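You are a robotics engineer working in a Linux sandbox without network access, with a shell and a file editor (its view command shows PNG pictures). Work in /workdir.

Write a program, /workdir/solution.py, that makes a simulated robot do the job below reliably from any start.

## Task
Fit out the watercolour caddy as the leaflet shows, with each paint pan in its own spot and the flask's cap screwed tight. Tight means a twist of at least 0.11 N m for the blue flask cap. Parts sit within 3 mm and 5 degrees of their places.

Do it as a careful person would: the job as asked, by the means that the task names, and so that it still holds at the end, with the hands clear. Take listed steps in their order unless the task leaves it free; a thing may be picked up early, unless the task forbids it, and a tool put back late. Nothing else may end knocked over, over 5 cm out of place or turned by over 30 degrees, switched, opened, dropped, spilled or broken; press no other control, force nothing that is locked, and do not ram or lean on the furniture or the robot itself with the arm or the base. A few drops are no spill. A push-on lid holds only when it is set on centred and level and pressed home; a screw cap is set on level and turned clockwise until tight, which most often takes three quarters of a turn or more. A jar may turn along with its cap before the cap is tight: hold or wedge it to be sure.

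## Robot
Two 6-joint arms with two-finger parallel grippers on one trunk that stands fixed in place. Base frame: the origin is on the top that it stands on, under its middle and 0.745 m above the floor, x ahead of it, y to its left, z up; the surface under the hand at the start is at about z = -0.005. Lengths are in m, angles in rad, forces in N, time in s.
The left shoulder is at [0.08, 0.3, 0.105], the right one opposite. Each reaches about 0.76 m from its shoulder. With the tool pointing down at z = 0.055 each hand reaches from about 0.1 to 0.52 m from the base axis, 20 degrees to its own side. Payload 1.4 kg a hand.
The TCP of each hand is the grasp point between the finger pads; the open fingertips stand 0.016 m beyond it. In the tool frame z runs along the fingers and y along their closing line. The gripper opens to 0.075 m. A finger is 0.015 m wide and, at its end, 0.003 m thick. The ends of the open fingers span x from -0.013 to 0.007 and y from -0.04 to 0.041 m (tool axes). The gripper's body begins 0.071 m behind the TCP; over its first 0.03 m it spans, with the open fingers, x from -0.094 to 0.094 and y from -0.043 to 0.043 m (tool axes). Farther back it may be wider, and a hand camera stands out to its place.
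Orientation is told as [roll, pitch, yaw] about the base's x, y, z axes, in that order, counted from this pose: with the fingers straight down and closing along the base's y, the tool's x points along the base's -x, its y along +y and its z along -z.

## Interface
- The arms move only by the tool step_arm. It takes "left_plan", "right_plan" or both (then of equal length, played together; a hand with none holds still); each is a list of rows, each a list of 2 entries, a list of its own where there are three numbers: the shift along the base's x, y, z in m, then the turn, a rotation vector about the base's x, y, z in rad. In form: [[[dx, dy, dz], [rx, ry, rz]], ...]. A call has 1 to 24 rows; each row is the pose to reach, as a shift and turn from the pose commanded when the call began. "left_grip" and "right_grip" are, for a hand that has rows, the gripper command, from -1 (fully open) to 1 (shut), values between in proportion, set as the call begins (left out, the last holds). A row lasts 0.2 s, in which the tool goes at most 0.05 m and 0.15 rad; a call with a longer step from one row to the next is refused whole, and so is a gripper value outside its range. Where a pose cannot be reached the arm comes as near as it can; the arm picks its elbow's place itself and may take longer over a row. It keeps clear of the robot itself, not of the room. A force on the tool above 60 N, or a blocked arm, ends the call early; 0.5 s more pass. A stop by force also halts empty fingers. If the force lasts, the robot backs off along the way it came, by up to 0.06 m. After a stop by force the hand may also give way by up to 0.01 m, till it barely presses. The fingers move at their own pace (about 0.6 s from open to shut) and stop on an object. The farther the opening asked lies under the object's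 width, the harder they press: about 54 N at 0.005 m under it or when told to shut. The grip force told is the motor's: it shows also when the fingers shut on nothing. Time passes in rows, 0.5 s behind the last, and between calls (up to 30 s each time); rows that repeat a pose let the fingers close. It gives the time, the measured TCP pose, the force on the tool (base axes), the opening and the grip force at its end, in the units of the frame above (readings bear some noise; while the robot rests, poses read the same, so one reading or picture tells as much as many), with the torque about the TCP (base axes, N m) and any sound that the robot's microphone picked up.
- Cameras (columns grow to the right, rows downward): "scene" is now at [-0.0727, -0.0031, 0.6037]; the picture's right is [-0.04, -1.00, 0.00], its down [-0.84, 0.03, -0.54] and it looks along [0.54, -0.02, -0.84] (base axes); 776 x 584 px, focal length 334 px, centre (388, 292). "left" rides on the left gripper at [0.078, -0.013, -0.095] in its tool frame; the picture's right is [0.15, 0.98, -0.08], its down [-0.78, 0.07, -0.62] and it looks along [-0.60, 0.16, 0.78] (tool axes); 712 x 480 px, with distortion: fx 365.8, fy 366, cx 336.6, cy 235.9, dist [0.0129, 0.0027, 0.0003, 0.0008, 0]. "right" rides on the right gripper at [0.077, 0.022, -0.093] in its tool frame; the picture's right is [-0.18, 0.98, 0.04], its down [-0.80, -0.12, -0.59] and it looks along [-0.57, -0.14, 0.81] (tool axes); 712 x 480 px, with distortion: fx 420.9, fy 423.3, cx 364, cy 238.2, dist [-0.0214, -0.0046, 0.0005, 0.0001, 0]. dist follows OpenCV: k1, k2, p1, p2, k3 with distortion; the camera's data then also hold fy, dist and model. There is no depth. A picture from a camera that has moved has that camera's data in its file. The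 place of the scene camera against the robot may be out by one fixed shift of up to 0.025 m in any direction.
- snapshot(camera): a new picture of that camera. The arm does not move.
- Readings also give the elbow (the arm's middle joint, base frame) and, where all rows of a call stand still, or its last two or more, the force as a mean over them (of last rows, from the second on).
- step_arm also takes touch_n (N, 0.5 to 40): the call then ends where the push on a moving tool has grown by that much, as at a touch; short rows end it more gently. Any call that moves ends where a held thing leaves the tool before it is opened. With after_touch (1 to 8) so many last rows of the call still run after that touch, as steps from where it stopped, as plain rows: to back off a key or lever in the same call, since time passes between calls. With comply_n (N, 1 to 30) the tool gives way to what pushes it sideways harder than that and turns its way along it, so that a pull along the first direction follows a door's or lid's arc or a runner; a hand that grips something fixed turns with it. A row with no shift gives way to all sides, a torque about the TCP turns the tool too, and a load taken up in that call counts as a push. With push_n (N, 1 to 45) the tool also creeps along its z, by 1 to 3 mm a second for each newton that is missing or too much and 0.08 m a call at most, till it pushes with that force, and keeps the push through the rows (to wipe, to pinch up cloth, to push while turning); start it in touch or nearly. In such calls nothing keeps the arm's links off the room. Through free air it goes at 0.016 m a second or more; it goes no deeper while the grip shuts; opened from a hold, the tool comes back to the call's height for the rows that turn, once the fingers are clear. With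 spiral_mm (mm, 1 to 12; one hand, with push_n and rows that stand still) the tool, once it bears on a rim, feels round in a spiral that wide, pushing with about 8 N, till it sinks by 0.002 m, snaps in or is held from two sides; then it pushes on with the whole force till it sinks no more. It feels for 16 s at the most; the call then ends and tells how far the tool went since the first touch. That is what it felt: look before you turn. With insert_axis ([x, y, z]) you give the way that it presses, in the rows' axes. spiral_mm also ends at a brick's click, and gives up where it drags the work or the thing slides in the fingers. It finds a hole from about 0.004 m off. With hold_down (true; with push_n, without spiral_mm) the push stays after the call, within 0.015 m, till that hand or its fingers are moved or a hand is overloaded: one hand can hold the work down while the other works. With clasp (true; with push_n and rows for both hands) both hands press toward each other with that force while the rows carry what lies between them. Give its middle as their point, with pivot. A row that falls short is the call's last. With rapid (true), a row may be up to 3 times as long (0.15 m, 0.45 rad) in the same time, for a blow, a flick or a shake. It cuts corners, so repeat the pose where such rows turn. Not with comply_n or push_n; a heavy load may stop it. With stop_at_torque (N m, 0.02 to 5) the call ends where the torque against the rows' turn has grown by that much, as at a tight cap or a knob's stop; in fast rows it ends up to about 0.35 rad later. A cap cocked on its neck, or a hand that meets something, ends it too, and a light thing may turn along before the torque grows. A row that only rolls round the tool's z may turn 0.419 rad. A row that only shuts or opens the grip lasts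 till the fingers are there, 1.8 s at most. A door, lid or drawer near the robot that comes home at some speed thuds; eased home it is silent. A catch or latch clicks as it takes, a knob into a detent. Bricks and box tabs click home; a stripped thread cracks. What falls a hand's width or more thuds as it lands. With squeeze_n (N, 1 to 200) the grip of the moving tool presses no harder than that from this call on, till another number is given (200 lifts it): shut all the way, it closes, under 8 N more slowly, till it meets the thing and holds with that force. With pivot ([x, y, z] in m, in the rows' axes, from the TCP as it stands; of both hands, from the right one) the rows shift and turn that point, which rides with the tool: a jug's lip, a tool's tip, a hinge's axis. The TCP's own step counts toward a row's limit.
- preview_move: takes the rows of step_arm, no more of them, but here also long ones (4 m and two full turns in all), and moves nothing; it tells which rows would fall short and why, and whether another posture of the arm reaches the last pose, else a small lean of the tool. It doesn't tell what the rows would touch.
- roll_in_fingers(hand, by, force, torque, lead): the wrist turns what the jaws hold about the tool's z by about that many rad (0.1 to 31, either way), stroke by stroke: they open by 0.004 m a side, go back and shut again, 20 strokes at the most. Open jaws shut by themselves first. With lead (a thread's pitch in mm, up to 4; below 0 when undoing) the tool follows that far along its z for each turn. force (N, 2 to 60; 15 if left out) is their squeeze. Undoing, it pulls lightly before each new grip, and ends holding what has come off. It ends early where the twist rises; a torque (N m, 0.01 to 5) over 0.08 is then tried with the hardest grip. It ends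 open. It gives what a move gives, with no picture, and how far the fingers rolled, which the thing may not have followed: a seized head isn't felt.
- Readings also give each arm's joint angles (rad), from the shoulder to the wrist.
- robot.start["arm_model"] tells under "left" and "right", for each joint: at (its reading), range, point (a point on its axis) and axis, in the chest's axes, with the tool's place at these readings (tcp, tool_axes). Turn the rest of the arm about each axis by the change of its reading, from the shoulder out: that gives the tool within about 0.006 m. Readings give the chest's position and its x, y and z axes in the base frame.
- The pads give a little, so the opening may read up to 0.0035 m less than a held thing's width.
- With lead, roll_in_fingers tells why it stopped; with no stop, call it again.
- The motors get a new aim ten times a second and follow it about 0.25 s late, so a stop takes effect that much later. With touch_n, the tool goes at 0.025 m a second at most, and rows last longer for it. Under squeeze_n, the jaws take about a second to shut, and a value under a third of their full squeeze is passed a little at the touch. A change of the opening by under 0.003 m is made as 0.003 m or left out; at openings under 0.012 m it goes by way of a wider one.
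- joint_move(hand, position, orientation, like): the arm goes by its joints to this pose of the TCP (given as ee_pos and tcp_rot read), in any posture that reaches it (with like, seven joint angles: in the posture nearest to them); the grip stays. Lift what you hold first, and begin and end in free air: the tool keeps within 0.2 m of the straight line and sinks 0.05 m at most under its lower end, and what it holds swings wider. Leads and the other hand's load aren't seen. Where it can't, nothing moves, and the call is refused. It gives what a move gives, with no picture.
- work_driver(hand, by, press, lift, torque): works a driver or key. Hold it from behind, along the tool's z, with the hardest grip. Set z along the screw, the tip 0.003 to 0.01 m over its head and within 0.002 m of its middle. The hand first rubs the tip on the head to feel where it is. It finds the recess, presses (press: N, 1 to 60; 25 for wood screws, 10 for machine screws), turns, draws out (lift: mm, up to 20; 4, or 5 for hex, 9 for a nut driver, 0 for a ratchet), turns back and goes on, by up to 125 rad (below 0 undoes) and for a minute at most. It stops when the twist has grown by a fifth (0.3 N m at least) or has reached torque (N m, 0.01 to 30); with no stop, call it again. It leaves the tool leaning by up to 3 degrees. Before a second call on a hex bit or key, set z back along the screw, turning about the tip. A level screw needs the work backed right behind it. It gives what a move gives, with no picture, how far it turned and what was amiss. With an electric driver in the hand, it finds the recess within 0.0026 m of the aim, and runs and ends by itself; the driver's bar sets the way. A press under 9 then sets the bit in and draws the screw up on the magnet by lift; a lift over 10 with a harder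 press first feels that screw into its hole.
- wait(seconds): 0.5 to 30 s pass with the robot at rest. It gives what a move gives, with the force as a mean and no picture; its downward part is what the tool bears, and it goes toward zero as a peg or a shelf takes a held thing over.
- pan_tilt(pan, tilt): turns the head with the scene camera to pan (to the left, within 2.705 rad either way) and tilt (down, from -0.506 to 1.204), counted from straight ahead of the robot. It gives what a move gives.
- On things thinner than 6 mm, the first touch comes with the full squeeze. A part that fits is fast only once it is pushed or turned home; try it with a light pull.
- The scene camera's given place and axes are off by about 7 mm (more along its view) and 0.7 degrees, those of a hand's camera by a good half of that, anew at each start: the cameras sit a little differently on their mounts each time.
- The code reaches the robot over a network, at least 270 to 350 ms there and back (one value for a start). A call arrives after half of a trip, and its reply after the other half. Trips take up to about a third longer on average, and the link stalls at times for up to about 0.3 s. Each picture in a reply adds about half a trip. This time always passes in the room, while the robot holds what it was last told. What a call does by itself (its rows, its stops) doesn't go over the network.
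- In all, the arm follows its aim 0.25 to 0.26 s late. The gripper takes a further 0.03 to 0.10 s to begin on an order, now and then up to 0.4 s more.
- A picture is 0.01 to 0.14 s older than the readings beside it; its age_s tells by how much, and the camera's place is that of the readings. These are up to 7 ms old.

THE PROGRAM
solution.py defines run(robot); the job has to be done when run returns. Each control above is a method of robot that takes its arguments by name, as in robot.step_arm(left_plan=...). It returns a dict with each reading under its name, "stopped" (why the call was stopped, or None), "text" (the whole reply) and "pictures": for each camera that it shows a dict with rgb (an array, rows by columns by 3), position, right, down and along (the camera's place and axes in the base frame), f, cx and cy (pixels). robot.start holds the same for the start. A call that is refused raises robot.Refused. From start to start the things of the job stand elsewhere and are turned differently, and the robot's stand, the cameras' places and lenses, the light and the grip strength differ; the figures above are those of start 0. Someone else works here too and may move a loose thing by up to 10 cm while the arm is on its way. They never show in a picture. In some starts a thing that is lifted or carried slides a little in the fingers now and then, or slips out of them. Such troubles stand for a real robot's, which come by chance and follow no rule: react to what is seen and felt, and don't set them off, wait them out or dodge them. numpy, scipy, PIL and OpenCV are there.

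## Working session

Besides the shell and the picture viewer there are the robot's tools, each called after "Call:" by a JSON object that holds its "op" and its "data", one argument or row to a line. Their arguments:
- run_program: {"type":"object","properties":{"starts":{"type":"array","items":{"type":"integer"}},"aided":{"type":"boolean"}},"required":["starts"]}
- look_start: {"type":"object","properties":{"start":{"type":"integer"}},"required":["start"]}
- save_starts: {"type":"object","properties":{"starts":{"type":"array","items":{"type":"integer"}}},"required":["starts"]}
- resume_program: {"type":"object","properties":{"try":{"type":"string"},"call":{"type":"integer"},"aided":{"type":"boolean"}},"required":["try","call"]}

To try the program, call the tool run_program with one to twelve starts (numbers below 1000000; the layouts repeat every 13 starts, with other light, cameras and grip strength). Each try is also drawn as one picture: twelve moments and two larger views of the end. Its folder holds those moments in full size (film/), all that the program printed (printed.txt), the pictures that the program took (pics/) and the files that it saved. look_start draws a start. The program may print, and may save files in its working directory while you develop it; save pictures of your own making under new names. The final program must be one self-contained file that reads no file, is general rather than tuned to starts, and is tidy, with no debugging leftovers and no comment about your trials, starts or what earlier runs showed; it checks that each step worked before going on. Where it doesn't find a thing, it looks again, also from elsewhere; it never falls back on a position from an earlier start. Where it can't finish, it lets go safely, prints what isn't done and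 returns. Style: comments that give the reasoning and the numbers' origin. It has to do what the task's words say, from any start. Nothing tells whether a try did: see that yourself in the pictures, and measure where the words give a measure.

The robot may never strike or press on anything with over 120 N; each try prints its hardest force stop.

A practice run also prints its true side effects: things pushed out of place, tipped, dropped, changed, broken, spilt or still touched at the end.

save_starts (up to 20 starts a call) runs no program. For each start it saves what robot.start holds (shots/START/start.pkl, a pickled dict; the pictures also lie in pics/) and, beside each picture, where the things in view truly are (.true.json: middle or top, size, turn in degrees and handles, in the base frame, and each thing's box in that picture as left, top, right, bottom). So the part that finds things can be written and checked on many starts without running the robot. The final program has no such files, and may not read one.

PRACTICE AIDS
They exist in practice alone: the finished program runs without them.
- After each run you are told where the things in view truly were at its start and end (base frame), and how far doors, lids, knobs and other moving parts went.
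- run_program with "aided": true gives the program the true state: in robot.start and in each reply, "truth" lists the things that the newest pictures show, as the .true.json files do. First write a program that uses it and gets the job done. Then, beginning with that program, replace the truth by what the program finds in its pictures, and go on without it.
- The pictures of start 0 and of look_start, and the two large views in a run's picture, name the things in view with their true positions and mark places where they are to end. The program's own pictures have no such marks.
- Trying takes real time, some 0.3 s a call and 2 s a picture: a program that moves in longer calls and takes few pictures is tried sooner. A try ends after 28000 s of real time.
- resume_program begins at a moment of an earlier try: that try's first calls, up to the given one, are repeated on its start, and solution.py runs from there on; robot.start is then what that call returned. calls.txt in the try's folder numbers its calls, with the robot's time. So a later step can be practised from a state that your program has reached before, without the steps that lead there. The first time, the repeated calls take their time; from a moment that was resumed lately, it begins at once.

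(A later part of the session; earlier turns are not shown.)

```bash
cd /workdir; cat src/i_job.py
```

```text
# ---------------------------------------------------------------- the job

SQUEEZE = 25
TILT = 3  # mm by which a part goes into its pocket lower at one end than at the other
# How well a part's pose in the fingers is known, and where it is searched: as a rule, and after a long slide.
IN_HAND = trust((2, 0.7, 0.8), (0.7, 2, 0.7))
SLIPS = offsets((range(-6, 7), 0, range(-6, 7)), (0, range(-12, 13, 3), 0))
SLID = trust((9, 0.7, 9), (0.7, 9, 0.7))
SLIDES = offsets((range(-16, 17, 2), 0, range(-4, 25, 2)), (0, range(-24, 25, 6), 0))


class Job:
    def __init__(self, robot):
        self.robot, self.arms = robot, [Arm(robot, side) for side in ('left', 'right')]
        self.map, self.busy, self.target, self.undone = None, None, None, list(STEPS)
        JOB[0] = self  #dbg
        # The part in hand, its grip, its pose in the tool and the stance in which it was taken.
        self.load, self.grip, self.held, self.origin = None, None, None, None

    # -------------------------------------------------- getting about

    def park(self, arm):
        self.travel(arm, arm.tucked(-60 * DEG, 0.13))
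        self.busy = arm if self.load else None

    def travel(self, arm, goal, **options):
        """Go up, across above everything on the board, and down. The other arm makes way first."""
        if self.busy not in (None, arm):
            self.park(self.busy)
        self.busy = arm
        # Until all is found, reckon with the flask on top of the caddy.
        tallest = (max(solid.top() for solid in self.map.caddy_solids() + self.map.part_solids(self.load))
                   if self.map and not self.map.missing() else 0.085)
        height = tallest + 18 * MM + TIP + (self.load.kind.tips if self.load else 0)
        corners = [arm.raised(q, height - arm.tool(q)[2, 3]) for q in (arm.q, goal)]
        if min(arm.leeway(q) for q in np.linspace(*corners, 12)[1:-1]) < -0.01:
            # The camera would swing through the arm's foot, so the hand turns farther out.
            corners.insert(1, arm.tucked(np.mean(corners, 0)[0], height))
        arm.move(corners + [goal], **options)

    # -------------------------------------------------- looking

    def spot(self):
        """Pose and size of the caddy by the scene camera. The arms have to be parked."""
        for pan, tilt in ((0, 1.0), (0.3, 0.9), (-0.3, 0.9), (0, 1.2)):
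            self.robot.pan_tilt(pan=pan, tilt=tilt)
            found = spot_caddy(View(self.robot.snapshot(camera='scene')['pictures']['scene']))
            if found:
                return found
        raise Trouble('the caddy is not to be seen')

    def calibrate(self):
        for arm in self.arms:
            self.park(arm)
        (caddy, size), sightings = self.spot(), []
        self.truth0 = self.robot.truth  #dbg
        for arm in self.arms:
            self.busy = arm
            sightings += sight_caddy(arm, caddy, size)
            self.park(arm)
        if np.abs(difference(caddy, self.spot()[0]) / np.repeat((8 * MM, 2 * DEG), 3)).max() > 1:
            raise Trouble('the caddy was moved meanwhile')
        self.map = Workplace(caddy, size * fit_errors(sightings, caddy)[0])

    def lookouts(self):
        """Postures all over the board, with the fingers above the tallest part and clear of the leaflet."""
        for arm in self.arms:
            for radius, roll, lean in grid(np.arange(0.16, 0.5, 0.05), np.arange(-1.5, 1.6, 0.75), (-0.2, 0.05, 0.3)):
                ahead = arm.solve(pointing(arm.base() + (radius, 0, 0.122), roll, lean))
                for swing in np.arange(-1.5, 1.5, 0.05 / radius) if ahead is not None else ():
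                    q = ahead + swing * np.eye(6)[0]
                    tool = arm.tool(q)
                    if (tool[0, 3] > 0.16 and tool[1, 3] * np.sign(arm.base()[1]) > -0.05
                            and carry(inverse(self.map.board), tool[:3, 3])[0] < LEAFLET - 0.04):
                        yield arm, q

    def look_at(self, spots, times):
        """Take as few pictures as show each spot that many times, from new places each time."""
        postures = list(self.lookouts())
        cameras = np.array([arm.tool(q) @ arm.mount for arm, q in postures])
        marks = spots[:, None] + np.vstack([grid((-15, 15), (-15, 15), [10]), 50 * Z]) * MM
        shown = np.array([arm.would_see(q, marks.reshape(-1, 3)).reshape(len(spots), -1).all(1)
                          & (np.linalg.norm(spots - gaze(camera), axis=1) < GAZE_RADIUS - 0.015)
                          for (arm, q), camera in zip(postures, cameras)])
        # Of two views that show the same, the nearer is better.
        worth = shown / np.linalg.norm(spots - cameras[:, None, :3, 3], axis=2)
        for eye in self.map.eyes:
            worth[np.linalg.norm(cameras[:, :3, 3] - eye, axis=1) < 0.04] *= 0.8
        wanted, chosen = np.full(len(spots), times), []
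        while (worth @ wanted).max() > 0:
            chosen.append((worth @ wanted).argmax())
            wanted = (wanted - shown[chosen[-1]]).clip(0)
            self.map.eyes.append(cameras[chosen[-1], :3, 3])
            worth[np.linalg.norm(cameras[:, :3, 3] - self.map.eyes[-1], axis=1) < 0.05] = 0
        views = []
        while chosen:
            chosen.sort(key=lambda i: (postures[i][0] is self.busy, -np.abs(postures[i][1] - postures[i][0].q).sum()))
            arm, q = postures[chosen.pop()]
            self.travel(arm, q, opening=FULL_OPENING)
            views.append(arm.look())
        return views

    def survey(self, spots, least=0.62):
        """Look for the missing parts at these spots. A second round passes over what the first has found."""
        TAG[0] = 'survey'  #dbg
        views = self.look_at(spots, 3)
        for _ in range(2):
            self.map.identify(views, least)

    def find_all(self):
        """Search the whole board for the loose parts; while any is missing, again from other places.

        True parts have a merit of 0.65 or more and phantoms mostly of under 0.55; the bar sinks between these.
        """
        self.map.things = [thing for thing in self.map.things if thing.seated or thing.caught]
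        for least in (0.62, 0.59, 0.56):
            if self.map.missing():
                self.survey(self.map.spots(), least)

    # -------------------------------------------------- taking and setting

    def hover(self, stance, thing):
        """Go above a stance, high enough to clear all around by 12 mm, and take a picture."""
        arm, tool = stance.arm, stance.pose @ stance.grip.tool
        points = carry(tool, hand_points(stance.grip.width if self.load else FULL_OPENING))
        if self.load:
            points = np.vstack([points, carry(stance.pose, thing.kind.sole())])
        solids = self.map.solids_near(stance.pose, 0.15, self.load)
        rise = HOVER
        while clearance(points + rise * Z, solids) < 12 * MM:
            rise += 2 * MM
        self.travel(arm, arm.raised(arm.solve(tool), rise), opening=None if self.load else FULL_OPENING)
        return arm.look()

    def shut(self, thing, squeeze):
        self.busy.relax(0, squeeze_n=squeeze)
        if not -4.5 * MM < self.busy.opening - self.grip.width < 2 * MM:
            thing.seated = False
            raise Trouble(f'the fingers did not close on the {thing.name}')

    def take(self, thing, stance):
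        arm, grip, kind, name = stance.arm, stance.grip, thing.kind, thing.name
        self.grip = grip
        TAG[0] = 'take ' + thing.name  #dbg
        view = self.hover(stance, thing)
        found = self.map.track(view, thing) and np.linalg.norm((thing.pose - stance.pose)[:3, 3]) < 15 * MM
        # A part that is caught in its seat may stand too askew to be fitted, but the fingers will find it.
        if not (found or thing.caught):
            raise Trouble(f'the {name} is not where it was')
        thing.caught = False
        self.map.name_pans()
        note('COLOUR', name, getattr(thing, 'cost', None))  #dbg
        if thing.name != name or thing.doubtful:
            raise Trouble(f'from close by, that is not the {name}')
        hand = carry(stance.pose @ grip.tool, hand_points(grip.width + 2 * stance.gap))
        for other in self.map.things:
            if other is not thing and not other.seated and clearance(hand, other.solids()) < 15 * MM:
                self.map.track(view, other)
        stance = Planner(self.map, self.arms, thing).stance(arm, thing.pose, grip, TAKING_GAPS, stance.pose)
        if not stance:
            raise Trouble(f'there is no room for the fingers at the {thing.name}')
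        tool = stance.pose @ grip.tool
        arm.settle(nudged(tool, Z * (kind.box[2] - kind.tips + 6 * MM)), opening=grip.width + 2 * stance.gap)
        aim = tool
        # Small corrections can jerk by several mm as a joint breaks free, so each try asks for less.
        for limit in np.linspace(1.3, 2.8, 6) * MM:
            arm.move(arm.through([aim]), 0.008, free=False)
            excess = arm.tool()[2, 3] - tool[2, 3]
            if abs(excess) < limit:
                break
            aim = nudged(aim, -0.6 * Z * np.clip(excess, -3 * MM, 3 * MM))
        # Where the brush lies on the board, that stops the fingertips early.
        if not -limit < excess < (5 * MM if name == 'brush' else limit):
            raise Trouble(f'the fingers did not get to their place beside the {thing.name}')
        self.shut(thing, SQUEEZE)
        # The fingers centre and square the part; along them it stays where it stood.
        stray = untwist(inverse(arm.tool()) @ tool) * (1, 0, 1, 0, 1, 0)
        note('stray', thing.name, (stray * 1e3).round(1), 'gap', stance.gap, 'cost', stance.cost, 'dw %.1f' % ((arm.opening - grip.width) * 1e3))  #dbg
        self.load, self.held, self.origin = thing, twist(stray) @ inverse(grip.tool), stance

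    def release(self, gap):
        arm = self.busy
        arm.relax(self.grip.width + 2 * gap)
        self.load = None
        arm.move([arm.raised(arm.q, rise * HOVER) for rise in (0.5, 1.3)], 0.015)

    def sight_load(self, view):
        """Measure how the part lies in the fingers now. Returns whether that succeeded."""
        tool, kind = self.busy.tool(), self.load.kind
        edges = moved(kind.edges, self.held)
        fit = search(view, edges, tool, IN_HAND + kind.steady, (), SLIPS)
        if fit.quality < 0.55:
            slid = search(view, edges, tool, SLID, (), SLIDES)
            note('SLID', fit.quality, slid.quality, (untwist(inverse(tool) @ slid.pose) * 1e3).round(1))  #dbg
            fit = slid if slid.quality > fit.quality + 0.15 else fit
        note('held', self.load.name, fit.quality, fit.seen, (untwist(inverse(tool) @ fit.pose) * 1e3).round(1))  #dbg
        found = fit.quality * kind.allowance > 0.45
        if found:
            self.held = inverse(tool) @ fit.pose @ self.held
        self.load.pose = tool @ self.held
        return found

    def sight_seat(self, view, stance, name):
        """Measure the part and its seat in one picture, so that the camera's errors cancel."""
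        self.sight_load(view)
        seat, period = self.map.track_caddy(view) @ frame(SEATS[name] * self.map.unit), self.load.kind.period
        # The turn about the vertical that was planned among the part's twins.
        turned = yaw_of(inverse(seat) @ stance.pose)
        return seat @ upright(NOWHERE, turned - (wrapped(turned, period) if period else 0))

    def set_down(self, stance):
        arm, thing = stance.arm, self.load
        TAG[0] = 'down ' + thing.name  #dbg
        measured = self.sight_load(self.hover(stance, thing))
        tool = stance.pose @ inverse(self.held)
        arm.move(arm.through([nudged(tool, height * MM * Z) for height in (10, -3)]), 0.008, free=False)
        if measured and arm.tool()[2, 3] - tool[2, 3] > 7 * MM:
            self.map.bumps += thing.kind.solids(stance.pose)
            raise Trouble(f'something lies where the {thing.name} was to be put down')
        self.release(stance.gap)
        thing.pose = stance.pose

    def way_in(self, seat, corner, *keys):
        """Tool poses for the part tilted toward a corner of its seat, given by its signs in the caddy.

        A key holds: mm toward that corner, mm of the part's lowest point over the seat's rim, the
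        share of the full tilt, and a turn that swings its ends by so many mm. Two rows lie between keys.
        """
        kind = self.load.kind
        toward = seat[:3, :3].T @ self.map.caddy[:3, :3] @ (*corner, 0) * (1, 1, 0)
        low_point = toward * kind.box / 2 * (1 if kind.period else np.sqrt(0.5))
        tilt = np.cross(Z, toward * TILT * (1 + kind.play) * MM / kind.box)
        rows = [keys[0]] + [row for a, b in zip(keys, keys[1:]) for row in np.linspace(a, b, 4)[1:]]
        return [seat @ frame(low_point + Z * kind.depth + (toward * (ahead + np.sign(ahead) * kind.play) + Z * height) * MM,
                             turn(tilt * share))
                @ upright(-low_point, 2 * swing * MM / kind.box[:2].max()) @ inverse(self.held)
                for ahead, height, share, swing in rows]

    def lead(self, seat, corner, *keys):
        """Lead the part through these keys, in touch. Returns how many mm it is then above its seat."""
        arm = self.busy
        # The farther the arm reaches the softer it is (1.5 N/mm at 0.12 m, 0.8 at 0.25 m) and the deeper it aims.
        deeper = 0.01 * (np.linalg.norm(seat[:3, 3] - arm.base()) - 0.25)
        arm.play(arm.through(self.way_in(nudged(seat, -deeper * Z), corner, *keys)), free=False)
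        return (inverse(seat) @ arm.tool() @ self.held)[2, 3] / MM

    def entries(self, seat, name):
        """The corners that the arm can lead the part in by, each with the mm by which to come down short."""
        arm, options, fence = self.busy, [], self.load.kind.fence
        for corner in {'cap': [(0, 0)], 'brush': [(0, 1), (0, -1)]}.get(name, [(1, 1), (-1, -1), (-1, 1), (1, -1)]):
            way = self.way_in(seat, corner, (-6, fence + 3, 1, 0), (-6, fence + 10, 1, 0), (7, 0, 1, 0))[::3]
            path = [arm.solve(tool, arm.q) for tool in way]
            if all(q is not None for q in path):
                points = carry(way[0], np.vstack([hand_points(self.grip.width), carry(self.held, self.load.kind.sole())]))
                # Two seated pans are only 5 mm apart.
                short = 6 if clearance(points, self.map.solids_near(seat, 0.1, self.load)) > 0 else 3
                # What matters most is an elbow bent by 0.7 rad or more, and 0.05 rad of leeway.
                ease = min(min(1, q[2] / 0.7, arm.leeway(q) / 0.05) for q in path)
                options.append(((-ease, -short), corner, short))
        return [option[1:] for option in by_cost(options)]

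    def feel_rim(self, seat, corner, short):
        """Lower the tilted part till its underside rests on the rim; return the seat corrected by that.

        A picture leaves 3 mm of doubt along the line of sight. The height of the touch removes it.
        """
        arm = self.busy
        for depth in (6, 9):
            tool, = self.way_in(seat, corner, (-short, -depth, 1, 0))
            arm.move(arm.through([tool]), 0.004, free=False)
            height = (arm.tool()[2, 3] - tool[2, 3]) / MM - depth
            stage(self, seat, corner, 'touch')  #dbg
            # In free air the arm comes to rest within 2 mm of its command.
            if height + depth > 3:
                break
        error = height + 0.8 * TILT  # the rim meets the underside about that far above its lowest point
        sight = (arm.tool() @ arm.mount - seat)[:3, 3]
        note('FELT', error)  #dbg
        return nudged(seat, sight / sight[2] * error * MM * (0.7, 0.7, 1)) if error < 5 else None

    def insert(self, stance, name):
        """Lead the part into its seat by one corner.

        A pocket leaves 0.6 mm a side, and the arm is good to about 2 mm. So the part comes down tilted
        and short of its place. Then the soft arm draws the low corner against the pocket's walls with
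        about 2 N, half of what would shift the caddy, and levels the part with a wiggle till it sinks.
        """
        arm, kind = stance.arm, self.load.kind
        TAG[0] = 'insert ' + name  #dbg
        seen, floor = self.sight_seat(self.hover(stance, self.load), stance, name), -kind.depth / MM
        for attempt, (corner, short) in zip(range(9 if name == 'cap' else 4), cycle(self.entries(seen, name))):
            start = (-short, kind.fence + 6, 1, 0)
            arm.settle(*self.way_in(seen, corner, start))
            seen = self.sight_seat(arm.look(), stance, name)
            stage(self, seen, corner, 'look', False)  #dbg
            above, = self.way_in(seen, corner, start)
            if np.linalg.norm(difference(arm.tool(), above)[:2]) > 1.5 * MM:
                arm.settle(above)
            # The cap has to come down level. It has 1.3 mm of play, so later tries go round at that distance.
            beside = turn(Z * 2.4 * attempt) @ X * 1.3 * MM * (attempt > 1)
            seat = nudged(seen, beside) if name == 'cap' else self.feel_rim(seen, corner, short)
            if seat is not None:
                self.lead(seat, corner, (-short, -4, 1, 0), (0, -5, 1, 0), (6, -5.5, 1, 0))
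                stage(self, seat, corner, 'drag')  #dbg
                left = self.lead(seat, corner, (6, -5.5, 1, 0), (6, -6.5, 0.5, 0.5), (6, -7.5, 0.25, -0.5),
                                 (5, -8.5, 0, 0.3), (0, floor - 4, 0, 0))
                stage(self, seat, corner, 'press')  #dbg
                note('PRESSED', name, corner, (untwist(inverse(seat) @ arm.tool() @ self.held) * 1e3).round(1), arm.force)  #dbg
                # The height is good to about 2 mm, and the cap stays 3.5 mm up on its thread.
                if left < max(-0.6 * floor, 3.5):
                    return
            arm.move([arm.raised(arm.q, max(above[2, 3] - arm.tool()[2, 3], 6 * MM))], 0.008)
        raise Trouble(f'the {name} did not go in')

    def screw(self, cap):
        """Turn the cap clockwise, stroke by stroke, until the wrist feels it tight.

        The twist reads right to 0.03 N m, so 0.2 is safely more than the 0.11 asked for. The grip
        begins light, so that the fingers slip on the cap before the caddy turns or the thread strips.
        """
        stroke = Planner(self.map, self.arms, cap).stroke()
        arm, self.grip = stroke[0].arm, stroke[0].grip
        TAG[0] = 'screw'  #dbg
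        note('STROKE', arm.side, self.grip.label, len(stroke))  #dbg
        centre = carry(self.map.track_caddy(self.hover(stroke[0], cap)), SEATS['cap'] * self.map.unit)
        # The cap sinks by 3.5 mm on its thread; the soft arm follows it from a command below that.
        back, forth = ([frame(centre + Z * height * MM, each.pose[:3, :3]) @ self.grip.tool for each in stroke]
                       for height in (2, -2))
        squeeze, wide = 14, self.grip.width + 2 * stroke[0].gap
        for _ in range(300 // len(stroke)):  # 30 rad, more than twice the thread
            arm.settle(back[0], opening=wide)
            self.shut(cap, squeeze)
            for part in np.array_split(forth[1:], len(forth) // 4):
                arm.move(arm.through(part), free=False, squeeze_n=squeeze)
                note('TURN', squeeze, arm.moment)  #dbg
                if arm.moment[2] > 0.2:
                    print(f'The cap is tight at {arm.moment[2]:.2f} N m.')
                    return self.release(stroke[0].gap)
                squeeze += 5 * (arm.moment[2] > 0.09)
            arm.relax(wide)
            arm.move(arm.through(back[::-1]))
        raise Trouble('the cap does not get tight')

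    def check(self, thing):
        """Make sure by eye that the part just left is in its seat; if in doubt, from more places."""
        TAG[0] = 'check ' + thing.name  #dbg
        # From where the hand left it, the brush shows with one end only.
        if self.busy and thing.name != 'brush':
            self.busy.relax(FULL_OPENING)
            if self.map.judge(self.busy.look(), [thing])[0] > 0:
                return
        if self.inspect([thing]):
            thing.unseat()
            raise Trouble(f'the {thing.name} does not sit in its place')

    def inspect(self, things):
        """Those of the seated parts that most of several new views show out of place."""
        ends = np.vstack([carry(thing.pose, np.outer((-0.4, 0.4), Y * thing.kind.box)) for thing in things])
        votes = sum((self.map.judge(view, things) for view in self.look_at(ends, 3)), np.zeros(len(things)))
        note('VOTES', votes)  #dbg
        if self.map.caddy_lost and not votes.any():
            raise Trouble('the caddy is not where it was')
        return [thing for thing, vote in zip(things, votes) if vote < 0]

    # -------------------------------------------------- the steps

    def part_for(self, name):
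        """The part for a seat, or None. Of two loose racks, the nearer."""
        return min((thing for thing in self.map.things if thing.name in (name, name.split()[-1])
                    and thing.name != 'pan' and not thing.doubtful),
                   key=lambda thing: np.linalg.norm(thing.pose[:3, 3] - self.map.seat(name)[:3, 3]), default=None)

    def fit_in(self, name):
        self.target = thing = self.part_for(name)
        if thing is None:
            raise Trouble(f'the {name} is not to be seen')
        for stopovers in count():
            if thing.seated:
                break
            take, put, final = Planner(self.map, self.arms, thing).route(self.map.seat(name), stopovers < 2)
            note('ROUTE', name, take.arm.side, final, take.cost, put.cost, take.grip.label)  #dbg
            self.take(thing, take)
            if final:
                self.insert(put, name)
                thing.pose, thing.name, thing.seated = self.map.seat(name), name, True
                self.release(put.gap)
            else:
                self.set_down(put)
        if name == 'cap':
            self.screw(thing)
        self.check(thing)

    def let_go(self):
        """Put what is in the hand on free board, or else back where it was, and lift the hand clear."""
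        arm = self.busy
        if self.load:
            arm.relax(0)
            if arm.opening > self.grip.width - 4.5 * MM:
                return self.set_down(Planner(self.map, self.arms, self.load).stopover(arm, self.grip) or self.origin)
            self.load.pose, self.load = upright(arm.tool()[:3, 3] * (1, 1, 0)), None
        if arm:
            arm.relax(arm.opening + 5 * MM)
            arm.move([arm.raised(arm.q, rise * (0.1 - arm.tool()[2, 3])) for rise in (0.3, 1)], 0.015)

    def recover(self, thorough):
        """Empty the hand and find the part again: nearby, or with all other loose parts anew."""
        thing = self.target
        if thing and self.busy and self.grip:
            self.map.failures.append((self.busy.side, self.grip.label))
        if self.map.caddy_lost:
            self.park(self.busy or self.arms[0])
            self.map.move_caddy(self.spot()[0])
        self.let_go()
        if thing in self.map.things and not (thing.seated or thing.caught):
            self.map.things.remove(thing)
            self.map.lost_kind, where, spots = thing.kind, thing.pose[:3, 3] * (1, 1, 0), self.map.spots()
            # It can have been moved by 0.1 m.
            self.survey(np.vstack([where, spots[np.linalg.norm(spots - where, axis=1) < 0.12]]))
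        if thorough or thing is None or self.map.missing():
            self.find_all()

    def persist(self, what, action):
        """Try an action up to five times, tidying up in between."""
        for attempt in range(5):
            try:
                if attempt and self.map:
                    self.recover(attempt > 1)
                return action()
            except Trouble as trouble:
                print(f'While {what}: {trouble}.')
                note('TROUBLE', trouble); self.map and checkpoint(self, 'trouble')  #dbg
        raise Trouble(f'{what} did not succeed')

    def review(self):
        """Look over the finished caddy, and put back on the list what two inspections find out of place.

        The racks and the flask hardly show by now, but what they carry tells where they are.
        """
        suspects = [thing for thing in self.map.things if thing.kind.name not in ('rack', 'flask')]
        for _ in range(2):
            suspects = suspects and self.inspect(suspects)
        for thing in suspects:
            thing.unseat()
        self.undone = sorted((thing.name for thing in suspects), key=STEPS.index)

    def prepare(self):
        self.persist('measuring the caddy', self.calibrate)
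        checkpoint(self, 'calib'); self.robot.pan_tilt(pan=2.0, tilt=0.0); self.robot.snapshot(camera='scene')  #dbg
        self.persist('searching the board', self.find_all)
        self.map.outline_area()
        checkpoint(self, 'survey')  #dbg

    def assemble(self):
        for _ in range(2):
            for name in list(self.undone):
                self.map.failures = []
                self.persist(f'fitting the {name}', lambda: self.fit_in(name))
                self.undone.remove(name)
                checkpoint(self, name)  #dbg
            TAG[0] = 'final'  #dbg
            self.persist('looking the caddy over', self.review)
            if not self.undone:
                return

    def withdraw(self):
        self.let_go()
        if self.busy:
            self.park(self.busy)


def run(robot):
    job = Job(robot)
    try:
        job.prepare()
        job.assemble()
    except Exception as reason:  # whatever went wrong, the hand must still let go
        print(f'Giving up: {reason}.')
        import traceback; traceback.print_exc()  #dbg
    try:
        job.withdraw()
    except Trouble as reason:
        print(f'The hands may not be clear: {reason}.')
    print('Not done: ' + ', '.join(job.undone) if job.undone else 'The caddy is fitted out.')
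```

```bash
cd /workdir; cat src/h_plan.py; cat dev/x3.py; cat dev/build.py; cat dev/t36.py
```

```text
# ---------------------------------------------------------------- choosing how to take and set a part

# `tool` is the tool's pose in the part's frame, `width` what lies between the fingers.
Grip = namedtuple('Grip', 'tool width cost label')
# An arm holding a part at `pose`; `gap` is how far each open finger stands off the part there.
Stance = namedtuple('Stance', 'cost arm grip pose gap')
HOVER = 28 * MM  # the hand comes and goes straight over this height at least
TAKING_GAPS, LEAVING_GAPS = np.array([6, 4.5, 3, 2]) * MM, np.array([4, 2.5]) * MM


def by_cost(options):
    return sorted(filter(None, options), key=lambda option: option[0])


def grips(kind):
    """Ways to hold a part across two opposite sides. A tool that leans about that line reaches elsewhere.

    Round the brush's handle it may also lean sideways.
    """
    axis = frame(Z * kind.box[2] / 2)
    for quarter in range(round(kind.period / (90 * DEG)) or 1):
        width = kind.box[1 - quarter % 2]
        leans = product((0, 0.25, -0.25, 0.5, -0.5), (0, 0.15, -0.15) if kind.name == 'brush' else [0])
        for lean, side in leans if width < FULL_OPENING - 12 * MM else ():
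            # The fingertips are 7 mm wide to either side; the lower corner keeps its height.
            tips = pointing(Z * (kind.tips + 7 * MM * abs(np.sin(lean))), quarter * 90 * DEG, lean)
            tool = nudged(axis, rotation=Y * side) @ inverse(axis) @ tips @ frame(-TIP * Z)
            yield Grip(tool, width, 10 * (lean ** 2 + side ** 2), (quarter, lean, side))


def stance(arm, kind, poses, grip, solids, gaps):
    """The cheapest stance at any of the poses, or None.

    Each of these costs 1: a gap of 2.5 mm, room of 4 mm round the hand, a leeway of 0.06 rad, and an
    elbow within 0.7 rad of straight, where the arm misses its aim by 5 mm.
    """
    options = []
    for pose in poses if np.linalg.norm(poses[0][:3, 3] - arm.base()) < 0.6 else ():
        tool = pose @ grip.tool
        q = arm.solve(tool)
        above = None if q is None else arm.solve(nudged(tool, HOVER * Z), q)
        for gap in gaps if above is not None else ():
            # What the part stands in or on is always close under the fingertips; 5 mm higher it is not.
            points = carry(tool, hand_points(grip.width + 2 * gap))
            points[:, 2] = points[:, 2].clip(points[:, 2].min() + 5 * MM)
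            room, leeway = clearance(points, solids), min(arm.leeway(q), arm.leeway(above))
            if room > 0.8 * MM:
                cost = grip.cost + (2.5 * MM / gap) ** 2 + (4 * MM / room) ** 2 + 0.06 / leeway + (0.7 / q[2]) ** 3
                options.append(Stance(cost, arm, grip, pose, gap))
    return min(options, key=lambda option: option.cost, default=None)


class Planner:
    """Plans the way of one part on the present map."""

    def __init__(self, workplace, arms, thing):
        self.map, self.arms, self.thing, self.kind = workplace, arms, thing, thing.kind

    def stance(self, arm, pose, grip, gaps, like=None):
        """The best stance for the part at this pose; with `like`, turned much as in that one."""
        grip = grip._replace(cost=grip.cost + self.map.failures.count((arm.side, grip.label)))
        poses = [twin for twin in self.kind.twins(pose) if like is None or abs(yaw_of(inverse(like) @ twin)) < 20 * DEG]
        return poses and stance(arm, self.kind, poses, grip, self.map.solids_near(pose, 0.12, self.thing), gaps)

    def free_places(self):
        """Poses with 20 mm of free board all round, first those that both arms reach best.

        They lie among the places where things first stood, for only there is surely board.
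        """
        spots = [spot for spot in grid(np.arange(0.1, 0.5, 0.02), np.arange(-0.5, 0.5, 0.02), [0])
                 if cv2.pointPolygonTest(self.map.area, tuple(spot[:2]), True) > 0.02]
        solids = self.map.caddy_solids() + self.map.part_solids(self.thing) + self.map.bumps
        for spot in sorted(spots, key=lambda spot: max(np.linalg.norm(spot - arm.base()) for arm in self.arms)):
            for yaw in np.arange(0, self.kind.period or 1e-3, 15 * DEG) if clearance(spot[None], solids) > 0.02 else ():
                sole = carry(upright(spot, yaw), self.kind.sole())
                if clearance(sole, solids) > 0.02 and all(cv2.pointPolygonTest(self.map.area, tuple(point[:2]), False) > 0
                                                          for point in sole[[0, -1]]):
                    yield upright(spot, yaw)

    def stopover(self, arm, grip, onward=None):
        """A stance to put the part down on the board, where the stance `onward` can take over."""
        options = []
        for pose in self.free_places():
            put = self.stance(arm, pose, grip, LEAVING_GAPS)
            take = put and (self.stance(onward.arm, pose, onward.grip, TAKING_GAPS) if onward else put)
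            if take:
                options.append((put.cost + take.cost, put))
            if len(options) == 12:
                break
        return by_cost(options)[0][1] if options else None

    def route(self, seat, may_stop_over):
        """Stances to take the part and to set it, and whether the second is the seat or a stopover.

        The stance at the seat counts double, for the fine work is done there.
        """
        takes, sets, direct = [], [], []
        for arm in self.arms:
            for grip in grips(self.kind):
                takes.append(self.stance(arm, self.thing.pose, grip, TAKING_GAPS))
                sets.append(self.stance(arm, seat, grip, LEAVING_GAPS))
                if takes[-1] and sets[-1]:
                    direct.append((takes[-1].cost + 2 * sets[-1].cost, takes[-1], sets[-1], True))
        # A stopover allows another arm and another grip at the seat, for the price of handling twice.
        relayed = [(take.cost + 2 * put.cost + 2.5, take, put, False)
                   for take in by_cost(takes)[:2] for put in by_cost(sets)[:2]]
        for _, take, put, final in by_cost(direct + relayed * may_stop_over):
            put = put if final else self.stopover(take.arm, take.grip, put)
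            if put:
                return take, put, final
        raise Trouble(f'no arm can take the {self.thing.name} to its seat')

    def stroke(self):
        """The longest clockwise row of stances, 0.1 rad apart, in which one arm can turn the part where it is."""
        solids, strokes = self.map.solids_near(self.thing.pose, 0.15, self.thing), []
        for arm in self.arms:
            position = self.thing.pose[:3, 3]
            for grip in grips(self.kind):
                row = []
                for roll in np.arange(1.9, -1.95, -0.1):
                    here = stance(arm, self.kind, [upright(position, arm.bearing(position) + roll)], grip, solids, [8 * MM])
                    row = row + [here] if here and here.cost < grip.cost + 2 else []
                    # More than half a turn at a time gains little, and an upright hand is worth some length.
                    strokes.append((np.mean([each.cost for each in row] or 9) - 0.1 * min(len(row), 30), row[-30:]))
        stroke = by_cost(strokes)[0][1]
        if len(stroke) < 4:
            raise Trouble(f'no arm can turn the {self.thing.name}')
        return stroke
_run = run
def run(robot):
    cv2.setNumThreads(1); _run(Counted(robot)); robot.pan_tilt(pan=0.3, tilt=1.0)
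import sys,glob,re
parts=[open(f).read().strip('\n') for f in sorted(glob.glob('/workdir/src/*.py'))]
text='\n\n\n'.join(parts)+'\n'
if sys.argv[1:]==['final']:
    text=''.join(l for l in text.splitlines(True) if not l.rstrip().endswith('#dbg'))
else:
    text+='\n\n'+open('/workdir/dev/dbg.py').read()+''.join('\n\n'+open(f).read() for f in sys.argv[1:])
compile(text,'solution.py','exec'); open('/workdir/solution.py','w').write(text); print(len(text.splitlines()),'lines')
from u import *
import u,time; u.note=lambda *a:None
seen=set()
for d in sorted(glob.glob('/workdir/runs/0[23][05689]_start*'))[::-1]:
    n=int(d.split('start')[1])
    if n%13 in seen or not os.path.exists(d+'/store.pkl'): continue
    st=[it for it in items(d) if it[1]=='check' and it[2]=='survey']
    if not st: continue
    try: job=revive(st[0][3],None)
    except Exception as e: print(d,e); continue
    m=job.map
    if m.missing(): continue
    seen.add(n%13); out=[]; t0=time.time()
    if not hasattr(m,'leaflet'): m.leaflet=Workplace(m.caddy,1).leaflet
    m.outline_area(); m.name_pans()
    for name in STEPS:
        t=job.part_for(name)
        for k in range(3):
            try: take,put,final=Planner(m,job.arms,t).route(m.seat(name),k<2)
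            except Trouble as e: out.append('!!!'+name); final=True; take=None
            if take and (not final or take.cost>2 or put.cost>2.5): out.append('%s%s %s %.1f/%.1f g%.1f'%('' if final else '>',name.split()[0],take.arm.side[0],take.cost,put.cost,take.gap*1e3))
            if final: t.pose,t.name,t.seated=m.seat(name),name,True; break
            t.pose=put.pose
        if name=='cap': s=Planner(m,job.arms,t).stroke(); out.append('stroke %d %s'%(len(s),s[0].grip.label))
    print(d[-11:],round(time.time()-t0),'; '.join(out),flush=True)
```

```bash
cd /workdir; cat src/e_arm.py; cat dev/u.py | head -60
```

```text
# ---------------------------------------------------------------- one arm
# The world frame is nearly the base frame, but with z = 0 on the board and tied to the caddy as
# first seen. Each arm learns its own errors against that frame. Paths are lists of joint angles.

JOINTS = [0, 1, 3, 4, 5, 6]  # the third of the seven readings is a dummy
# A joint rests this far behind its command, the shoulder the more the farther it reaches (per m),
# and the link this much farther behind the motor. All were measured in small moves to and fro.
FRICTION = np.array([6.3, 2.0, 9.0, 10.0, 10.5, 7.5]) / 1000
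FRICTION_BY_REACH = np.array([0, 33, 0, 0, 0, 0]) / 1000
BACKLASH = np.array([2.3, 0.6, 0.0, 1.4, 1.8, 1.0]) / 1000
# An arm's errors, typical value and spread: shift of the base (3), offsets of the joints (6),
# their sag per metre of the hand's lever (6), and shift of the TCP on the hand (3).
TYPICAL_ERRORS = np.r_[np.zeros(9), 0, 0.015, 0.04, 0.1, 0.02, 0, np.zeros(3)]
ERROR_SPREAD = np.r_[[0.02] * 3, 0.03, 0.02, 0.025, [0.045] * 3, 1e-4, 0.015, 0.03, 0.03, 0.03, 1e-4, [0.0015] * 3]
HAND_CENTRE = np.array([-35, 0, -85]) * MM
HAND_CORNERS = np.vstack([grid([115], (-25, 0, 25), [-95]), grid((22, -17, -55, -94), (-65, 0, 65), [-55])]) * MM
FULL_OPENING = 75 * MM
TIP = 16 * MM  # from the TCP to the fingertips
DOWN = np.diag([-1.0, 1.0, -1.0])


def pointing(position, yaw, lean=0.0, side=0.0):
    """Tool pose with the fingers down, the camera facing along `yaw`, leant ahead and sideways."""
    return frame(position, turn(Z * yaw) @ turn(-Y * lean) @ turn(X * side) @ DOWN)


class Arm:
    def __init__(self, robot, side):
        self.robot, self.side = robot, side
        model, chest = robot.start['arm_model'][side], np.array(robot.start['chest position'])
        self.rest = np.array(model['at'])[JOINTS]
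        # The margin to the joints' ends leaves room for the friction's lead.
        self.low, self.high = (np.array(model['range'])[JOINTS] + (0.03, -0.03)).T
        self.points, axes = np.array(model['point'])[JOINTS] + chest, np.array(model['axis'])[JOINTS]
        self.axes = axes / np.linalg.norm(axes, axis=1, keepdims=True)
        self.rest_tool = from_axes(chest + model['tcp'], model['tool_axes'])
        self.screws = np.zeros((6, 4, 4))
        self.screws[:, :3, :3] = np.cross(np.eye(3), self.axes[:, None])
        self.screws[:, :3, 3] = np.cross(self.points, self.axes)
        self.errors = TYPICAL_ERRORS
        self.sample_view = View(robot.start['pictures'][side])
        self.mount = inverse(self.rest_tool) @ self.sample_view.pose
        hide_hand(self.sample_view, self.rest_tool, FULL_OPENING)
        self.sense = np.zeros(6)  # the way each joint last moved, from -1 to 1
        self.aim, self.aim_known = self.rest_tool, False  # the command that rows are counted from
        self.read(robot.start)

    def read(self, reply):
        self.motors = np.array(reply[self.side + '_joint angles'])[JOINTS]
        self.q = self.motors - BACKLASH * self.sense
        self.opening = reply[self.side + '_opening']
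        self.force, self.moment = np.array(reply[self.side + '_wrist_force']), np.array(reply[self.side + '_moment'])

    def chain(self, q):
        """Tool pose and Jacobian as the robot itself reckons them."""
        angles = (q - self.rest)[:, None, None]
        links = np.eye(4) + np.sin(angles) * self.screws + (1 - np.cos(angles)) * (self.screws @ self.screws)
        for i in range(1, 6):
            links[i] = links[i - 1] @ links[i]
        tool = links[5] @ self.rest_tool
        axes = np.einsum('ijk,ik->ij', links[:, :3, :3], self.axes)
        points = np.einsum('ijk,ik->ij', links[:, :3, :3], self.points) + links[:, :3, 3]
        return tool, np.vstack([np.cross(axes, tool[:3, 3] - points).T, axes.T])

    def true_chain(self, q):
        """Tool pose and Jacobian in the world, with the arm's errors taken into account."""
        shift, offsets, sags, tcp = np.split(self.errors, [3, 9, 15])
        tool, jacobian = self.chain(q + offsets)
        centre = tool[:3, :3] @ HAND_CENTRE
        sag = jacobian @ (-sags * (jacobian[2] + jacobian[3] * centre[1] - jacobian[4] * centre[0]))
        return nudged(tool, shift + sag[:3] + tool[:3, :3] @ tcp, sag[3:]), jacobian

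    def tool(self, q=None):
        return self.true_chain(self.q if q is None else q)[0]

    def base(self):
        return (self.points[0] + self.errors[:3]) * (1, 1, 0)

    def bearing(self, position):
        offset = position - self.base()
        return np.arctan2(offset[1], offset[0])

    def leeway(self, q):
        """How far a posture is from the joints' ends, or, at 0.1 m to the radian, from the arm's own foot.

        By preview_move, the robot keeps the hand 0.06 m from the foot's axis, and 0.08 m on its left.
        """
        corners = (carry(self.chain(q)[0], HAND_CORNERS) - self.points[0]).T
        room = np.hypot(corners[0], corners[1] - corners[1].clip(0, 0.02)).min() - 0.06
        return min((q - self.low).min(), (self.high - q).min(), room / 0.1)

    def solve(self, pose, near=None):
        """Joint angles for a tool pose, or None."""
        if near is None:
            bearing = self.bearing(carry(pose, HAND_CENTRE))
            roll, mirror = wrapped(yaw_of(pose @ frame(rotation=DOWN)) - bearing), self.axes[0, 2]
            near = (mirror * bearing, 0.4, 1.6, 1.1, np.pi / 2, -mirror * roll)
        q = np.array(near, float)
        for _ in range(15):
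            tool, jacobian = self.true_chain(q)
            miss = difference(tool, pose)
            if np.abs(miss).max() < 3e-5:
                return q if self.leeway(q) > 0 else None
            step = np.linalg.solve(jacobian.T @ jacobian + 1e-6 * np.eye(6), jacobian.T @ miss)
            q += step * min(1, 0.5 / np.abs(step).max())
        return None

    def raised(self, q, rise):
        """Joint angles with the TCP that much higher, the tool leaning as little as the reach needs."""
        pose = nudged(self.tool(q), Z * max(rise, 0))
        return least_squares(lambda angles: difference(self.tool(angles), pose) * (50, 50, 50, 1, 1, 1),
                             np.clip(q, self.low, self.high), bounds=(self.low, self.high), max_nfev=12).x

    def tucked(self, swing, height):
        """Joint angles swung inward by `swing`, with the fingers down, about 0.22 m out and at that height."""
        q = np.array([swing, 0.0, 2.0, 1.14, np.pi / 2, 0.0])
        return self.raised(q, height - self.tool(q)[2, 3])

    def through(self, poses):
        """Joint angles for a row of poses that begins near the present one."""
        path = [self.q]
        for pose in poses:
            path.append(self.solve(pose, path[-1]))
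            if path[-1] is None:
                raise Trouble(f'the {self.side} arm cannot reach there')
        return path[1:]

    def rows(self, corners, stride):
        """Rows from the present angles through the corners, ending gently so that no joint overshoots."""
        corners = np.array([self.q] + list(corners))
        lengths = [0.0]
        for a, b in zip(corners, corners[1:]):
            motion = self.chain((a + b) / 2)[1] @ (b - a)
            # A row may hold 0.05 m or 0.15 rad, hence the third.
            lengths.append(max(np.linalg.norm(motion[:3]), np.linalg.norm(motion[3:]) / 3, 1e-6))
        along = np.cumsum(lengths)
        marks = [0.0]
        while marks[-1] < along[-1]:
            left = along[-1] - marks[-1]
            step = min(stride, 0.012 + marks[-1], 0.002 + 0.6 * left)
            marks.append(min(marks[-1] + step, along[along > marks[-1]][0]))
        return np.array([np.interp(marks[1:], along, joint) for joint in corners.T]).T

    def lose_aim(self):
        self.aim, self.aim_known = self.chain(self.motors)[0], False

    def send(self, poses, opening=None, **options):
        if opening is not None:
            options[self.side + '_grip'] = float(np.clip(1 - 2 * opening / FULL_OPENING, -1, 1))
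        plan = [difference(self.aim, pose).reshape(2, 3).tolist() for pose in poses]
        try:
            reply = self.robot.step_arm(**{self.side + '_plan': plan}, **options)
        except self.robot.Refused as reason:
            raise Trouble(f'a move of the {self.side} arm was refused: {reason}')
        self.read(reply)
        self.aim = poses[-1]
        if reply['stopped'] or 'out of reach' in reply['text']:
            note('STOP', self.side, reply['stopped'])  #dbg
            self.lose_aim()
        if reply['stopped'] or np.linalg.norm((self.chain(self.motors)[0] - poses[-1])[:3, 3]) > 30 * MM:
            raise Trouble(f"the {self.side} arm was stopped: {reply['stopped'] or 'it fell short'}")

    def relax(self, opening, **options):
        """Stop pushing on anything, and set the fingers."""
        self.send([self.chain(self.motors)[0]])
        self.send([self.aim], opening, **options)  # only a row that stands still waits for the fingers
        note('grip', self.side, 'w %.1f' % (self.opening * 1e3), self.force, self.moment)  #dbg

    def play(self, rows, free=True, **options):
        """Play rows of joint angles, leading each joint by its friction while it moves.

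        After a move through free air, what is left of the error corrects the command.
        """
        start, goal, lead, commands = self.q, rows[-1], np.zeros(6), []
        for before, q in zip([start, *rows], [*rows, goal]):
            self.sense, lead = np.clip((self.sense, lead) + (q - before) / 0.002, -1, 1)
            reach = np.linalg.norm((self.chain(q)[0][:3, 3] - self.points[0])[:2])
            commands.append(q + BACKLASH * self.sense + lead * (FRICTION + FRICTION_BY_REACH * reach))
        poses = [self.aim]
        for command in commands + [goal + BACKLASH * self.sense]:
            last, pose = poses[-1], self.chain(command)[0]
            step = difference(last, pose)
            parts = int(max(np.linalg.norm(step[:3]) / 0.048, np.linalg.norm(step[3:]) / 0.145)) + 1
            poses += [blend(last, pose, (part + 1) / parts) for part in range(parts)]
        for chunk in np.array_split(poses[1:], (len(poses) + 22) // 24):
            self.send(chunk, **options)
        miss = self.q - goal
        note('play', self.side, len(poses), free, (miss * 1e3).round(1), (difference(self.tool(goal), self.tool()) * 1e3).round(1), self.force, 'w %.1f' % (self.opening * 1e3))  #dbg
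        if free:
            # A joint that was hardly driven may rest anywhere within its friction, which tells nothing.
            driven = (np.abs(lead) == 1) & (np.abs(goal - start) > 0.03)
            within = np.clip(miss, -0.02, 0.02)
            shift = self.chain(self.q)[1] @ (miss - within + driven * within * (0.25 if self.aim_known else 1.0))
            self.aim, self.aim_known = nudged(self.aim, shift[:3], shift[3:]), self.aim_known or driven.sum() > 3

    def move(self, corners, stride=0.04, **options):
        self.play(self.rows(corners, stride), **options)

    def settle(self, pose, **options):
        """Go to a nearby pose, and again if the joints' friction leaves more than their usual 1 mm."""
        for _ in range(3):
            self.move(self.through([pose]), 0.02, **options)
            miss = difference(pose, self.tool())
            if np.linalg.norm(miss[:3] * (1, 1, 0.6)) < 1.2 * MM and np.linalg.norm(miss[3:]) < 0.8 * DEG:
                break

    def would_see(self, q, points):
        """Which of the points the camera would show past the open fingers."""
        in_camera = carry(inverse(self.tool(q) @ self.mount), points)
        return self.sample_view.shows(self.sample_view.pixels(in_camera)) & (in_camera[:, 2] > 0)

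    def snapshot(self):
        view = View(self.robot.snapshot(camera=self.side)['pictures'][self.side])
        view.pose = self.tool() @ self.mount
        return view

    def look(self):
        view = self.snapshot()
        hide_hand(view, self.tool(), self.opening)
        store('view', self.side, TAG[0], view.pose, self.tool(), self.opening, self.robot.truth, packed())  #dbg
        return view
# offline helpers: loads src + dbg into this namespace
import sys,glob,pickle,os
sys.path.insert(0,'/workdir/dev')
for f in sorted(glob.glob('/workdir/src/*.py'))+['/workdir/dev/dbg.py']: exec(compile(open(f).read(),f,'exec'))
from st import items
def store(*a): pass
def unpack(p): return dict(p,rgb=cv2.imdecode(p['rgb'],1))
def views(d):
    out=[]
    for it in items(d):
        if it[1]=='calib': cal=it[2:]
        if it[1]=='view':
            v=View(unpack(it[8])); v.pose=it[4]; hide_hand(v,it[5],it[6]); v.tag=it[3]; v.truth=it[7]; v.call=it[0]; v.tool=it[5]; v.side=it[2]; v.opening=it[6]; out.append(v)
    return cal,out
def crop(v,c,r,things=(),size=300):
    px=v.project(np.array(c)); k=size/(2*r*v.focal[0]/np.linalg.norm(v.pose[:3,3]-c))
    A=np.array([[k,0,size/2-k*px[0]],[0,k,size/2-k*px[1]]]); im=cv2.warpAffine(v.image[:,:,::-1].astype(np.uint8),A,(size,size),flags=cv2.INTER_CUBIC)
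    for E,T,*col in things:
      for p in Trace(v,E,T).pixels: cv2.circle(im,tuple(((A@np.r_[p,1])*16).astype(int)),16,col[0] if col else (0,255,0),-1,cv2.LINE_AA,4)
    return np.ascontiguousarray(im[::-1,::-1])
def label(im,t): cv2.putText(im,t,(3,14),0,.45,(0,0,0),3); cv2.putText(im,t,(3,14),0,.45,(0,255,255),1); return im
def sheet(ims,cols=6,out='/workdir/v/a.jpg'):
    ims=list(ims)
    while len(ims)%cols: ims.append(ims[0]*0)
    cv2.imwrite(out,np.vstack([np.hstack(ims[i:i+cols]) for i in range(0,len(ims),cols)]),[1,88])

def load(d,check,tag=None):
    its=items(d); st=[it for it in its if it[1]=='check' and it[2]==check][0]
    job=revive(st[3],None); out=[]
    for it in its:
        if it[1]=='view' and (tag is None or (tag(it) if callable(tag) else it[3]==tag)): out.append(mkview(it))
    return job,out
def mkview(it):
    v=View(unpack(it[8])); v.pose=it[4]; hide_hand(v,it[5],it[6]); v.tag=it[3]; v.truth=it[7]; v.call=it[0]; v.tool=it[5]; v.side=it[2]; v.opening=it[6]; return v
```

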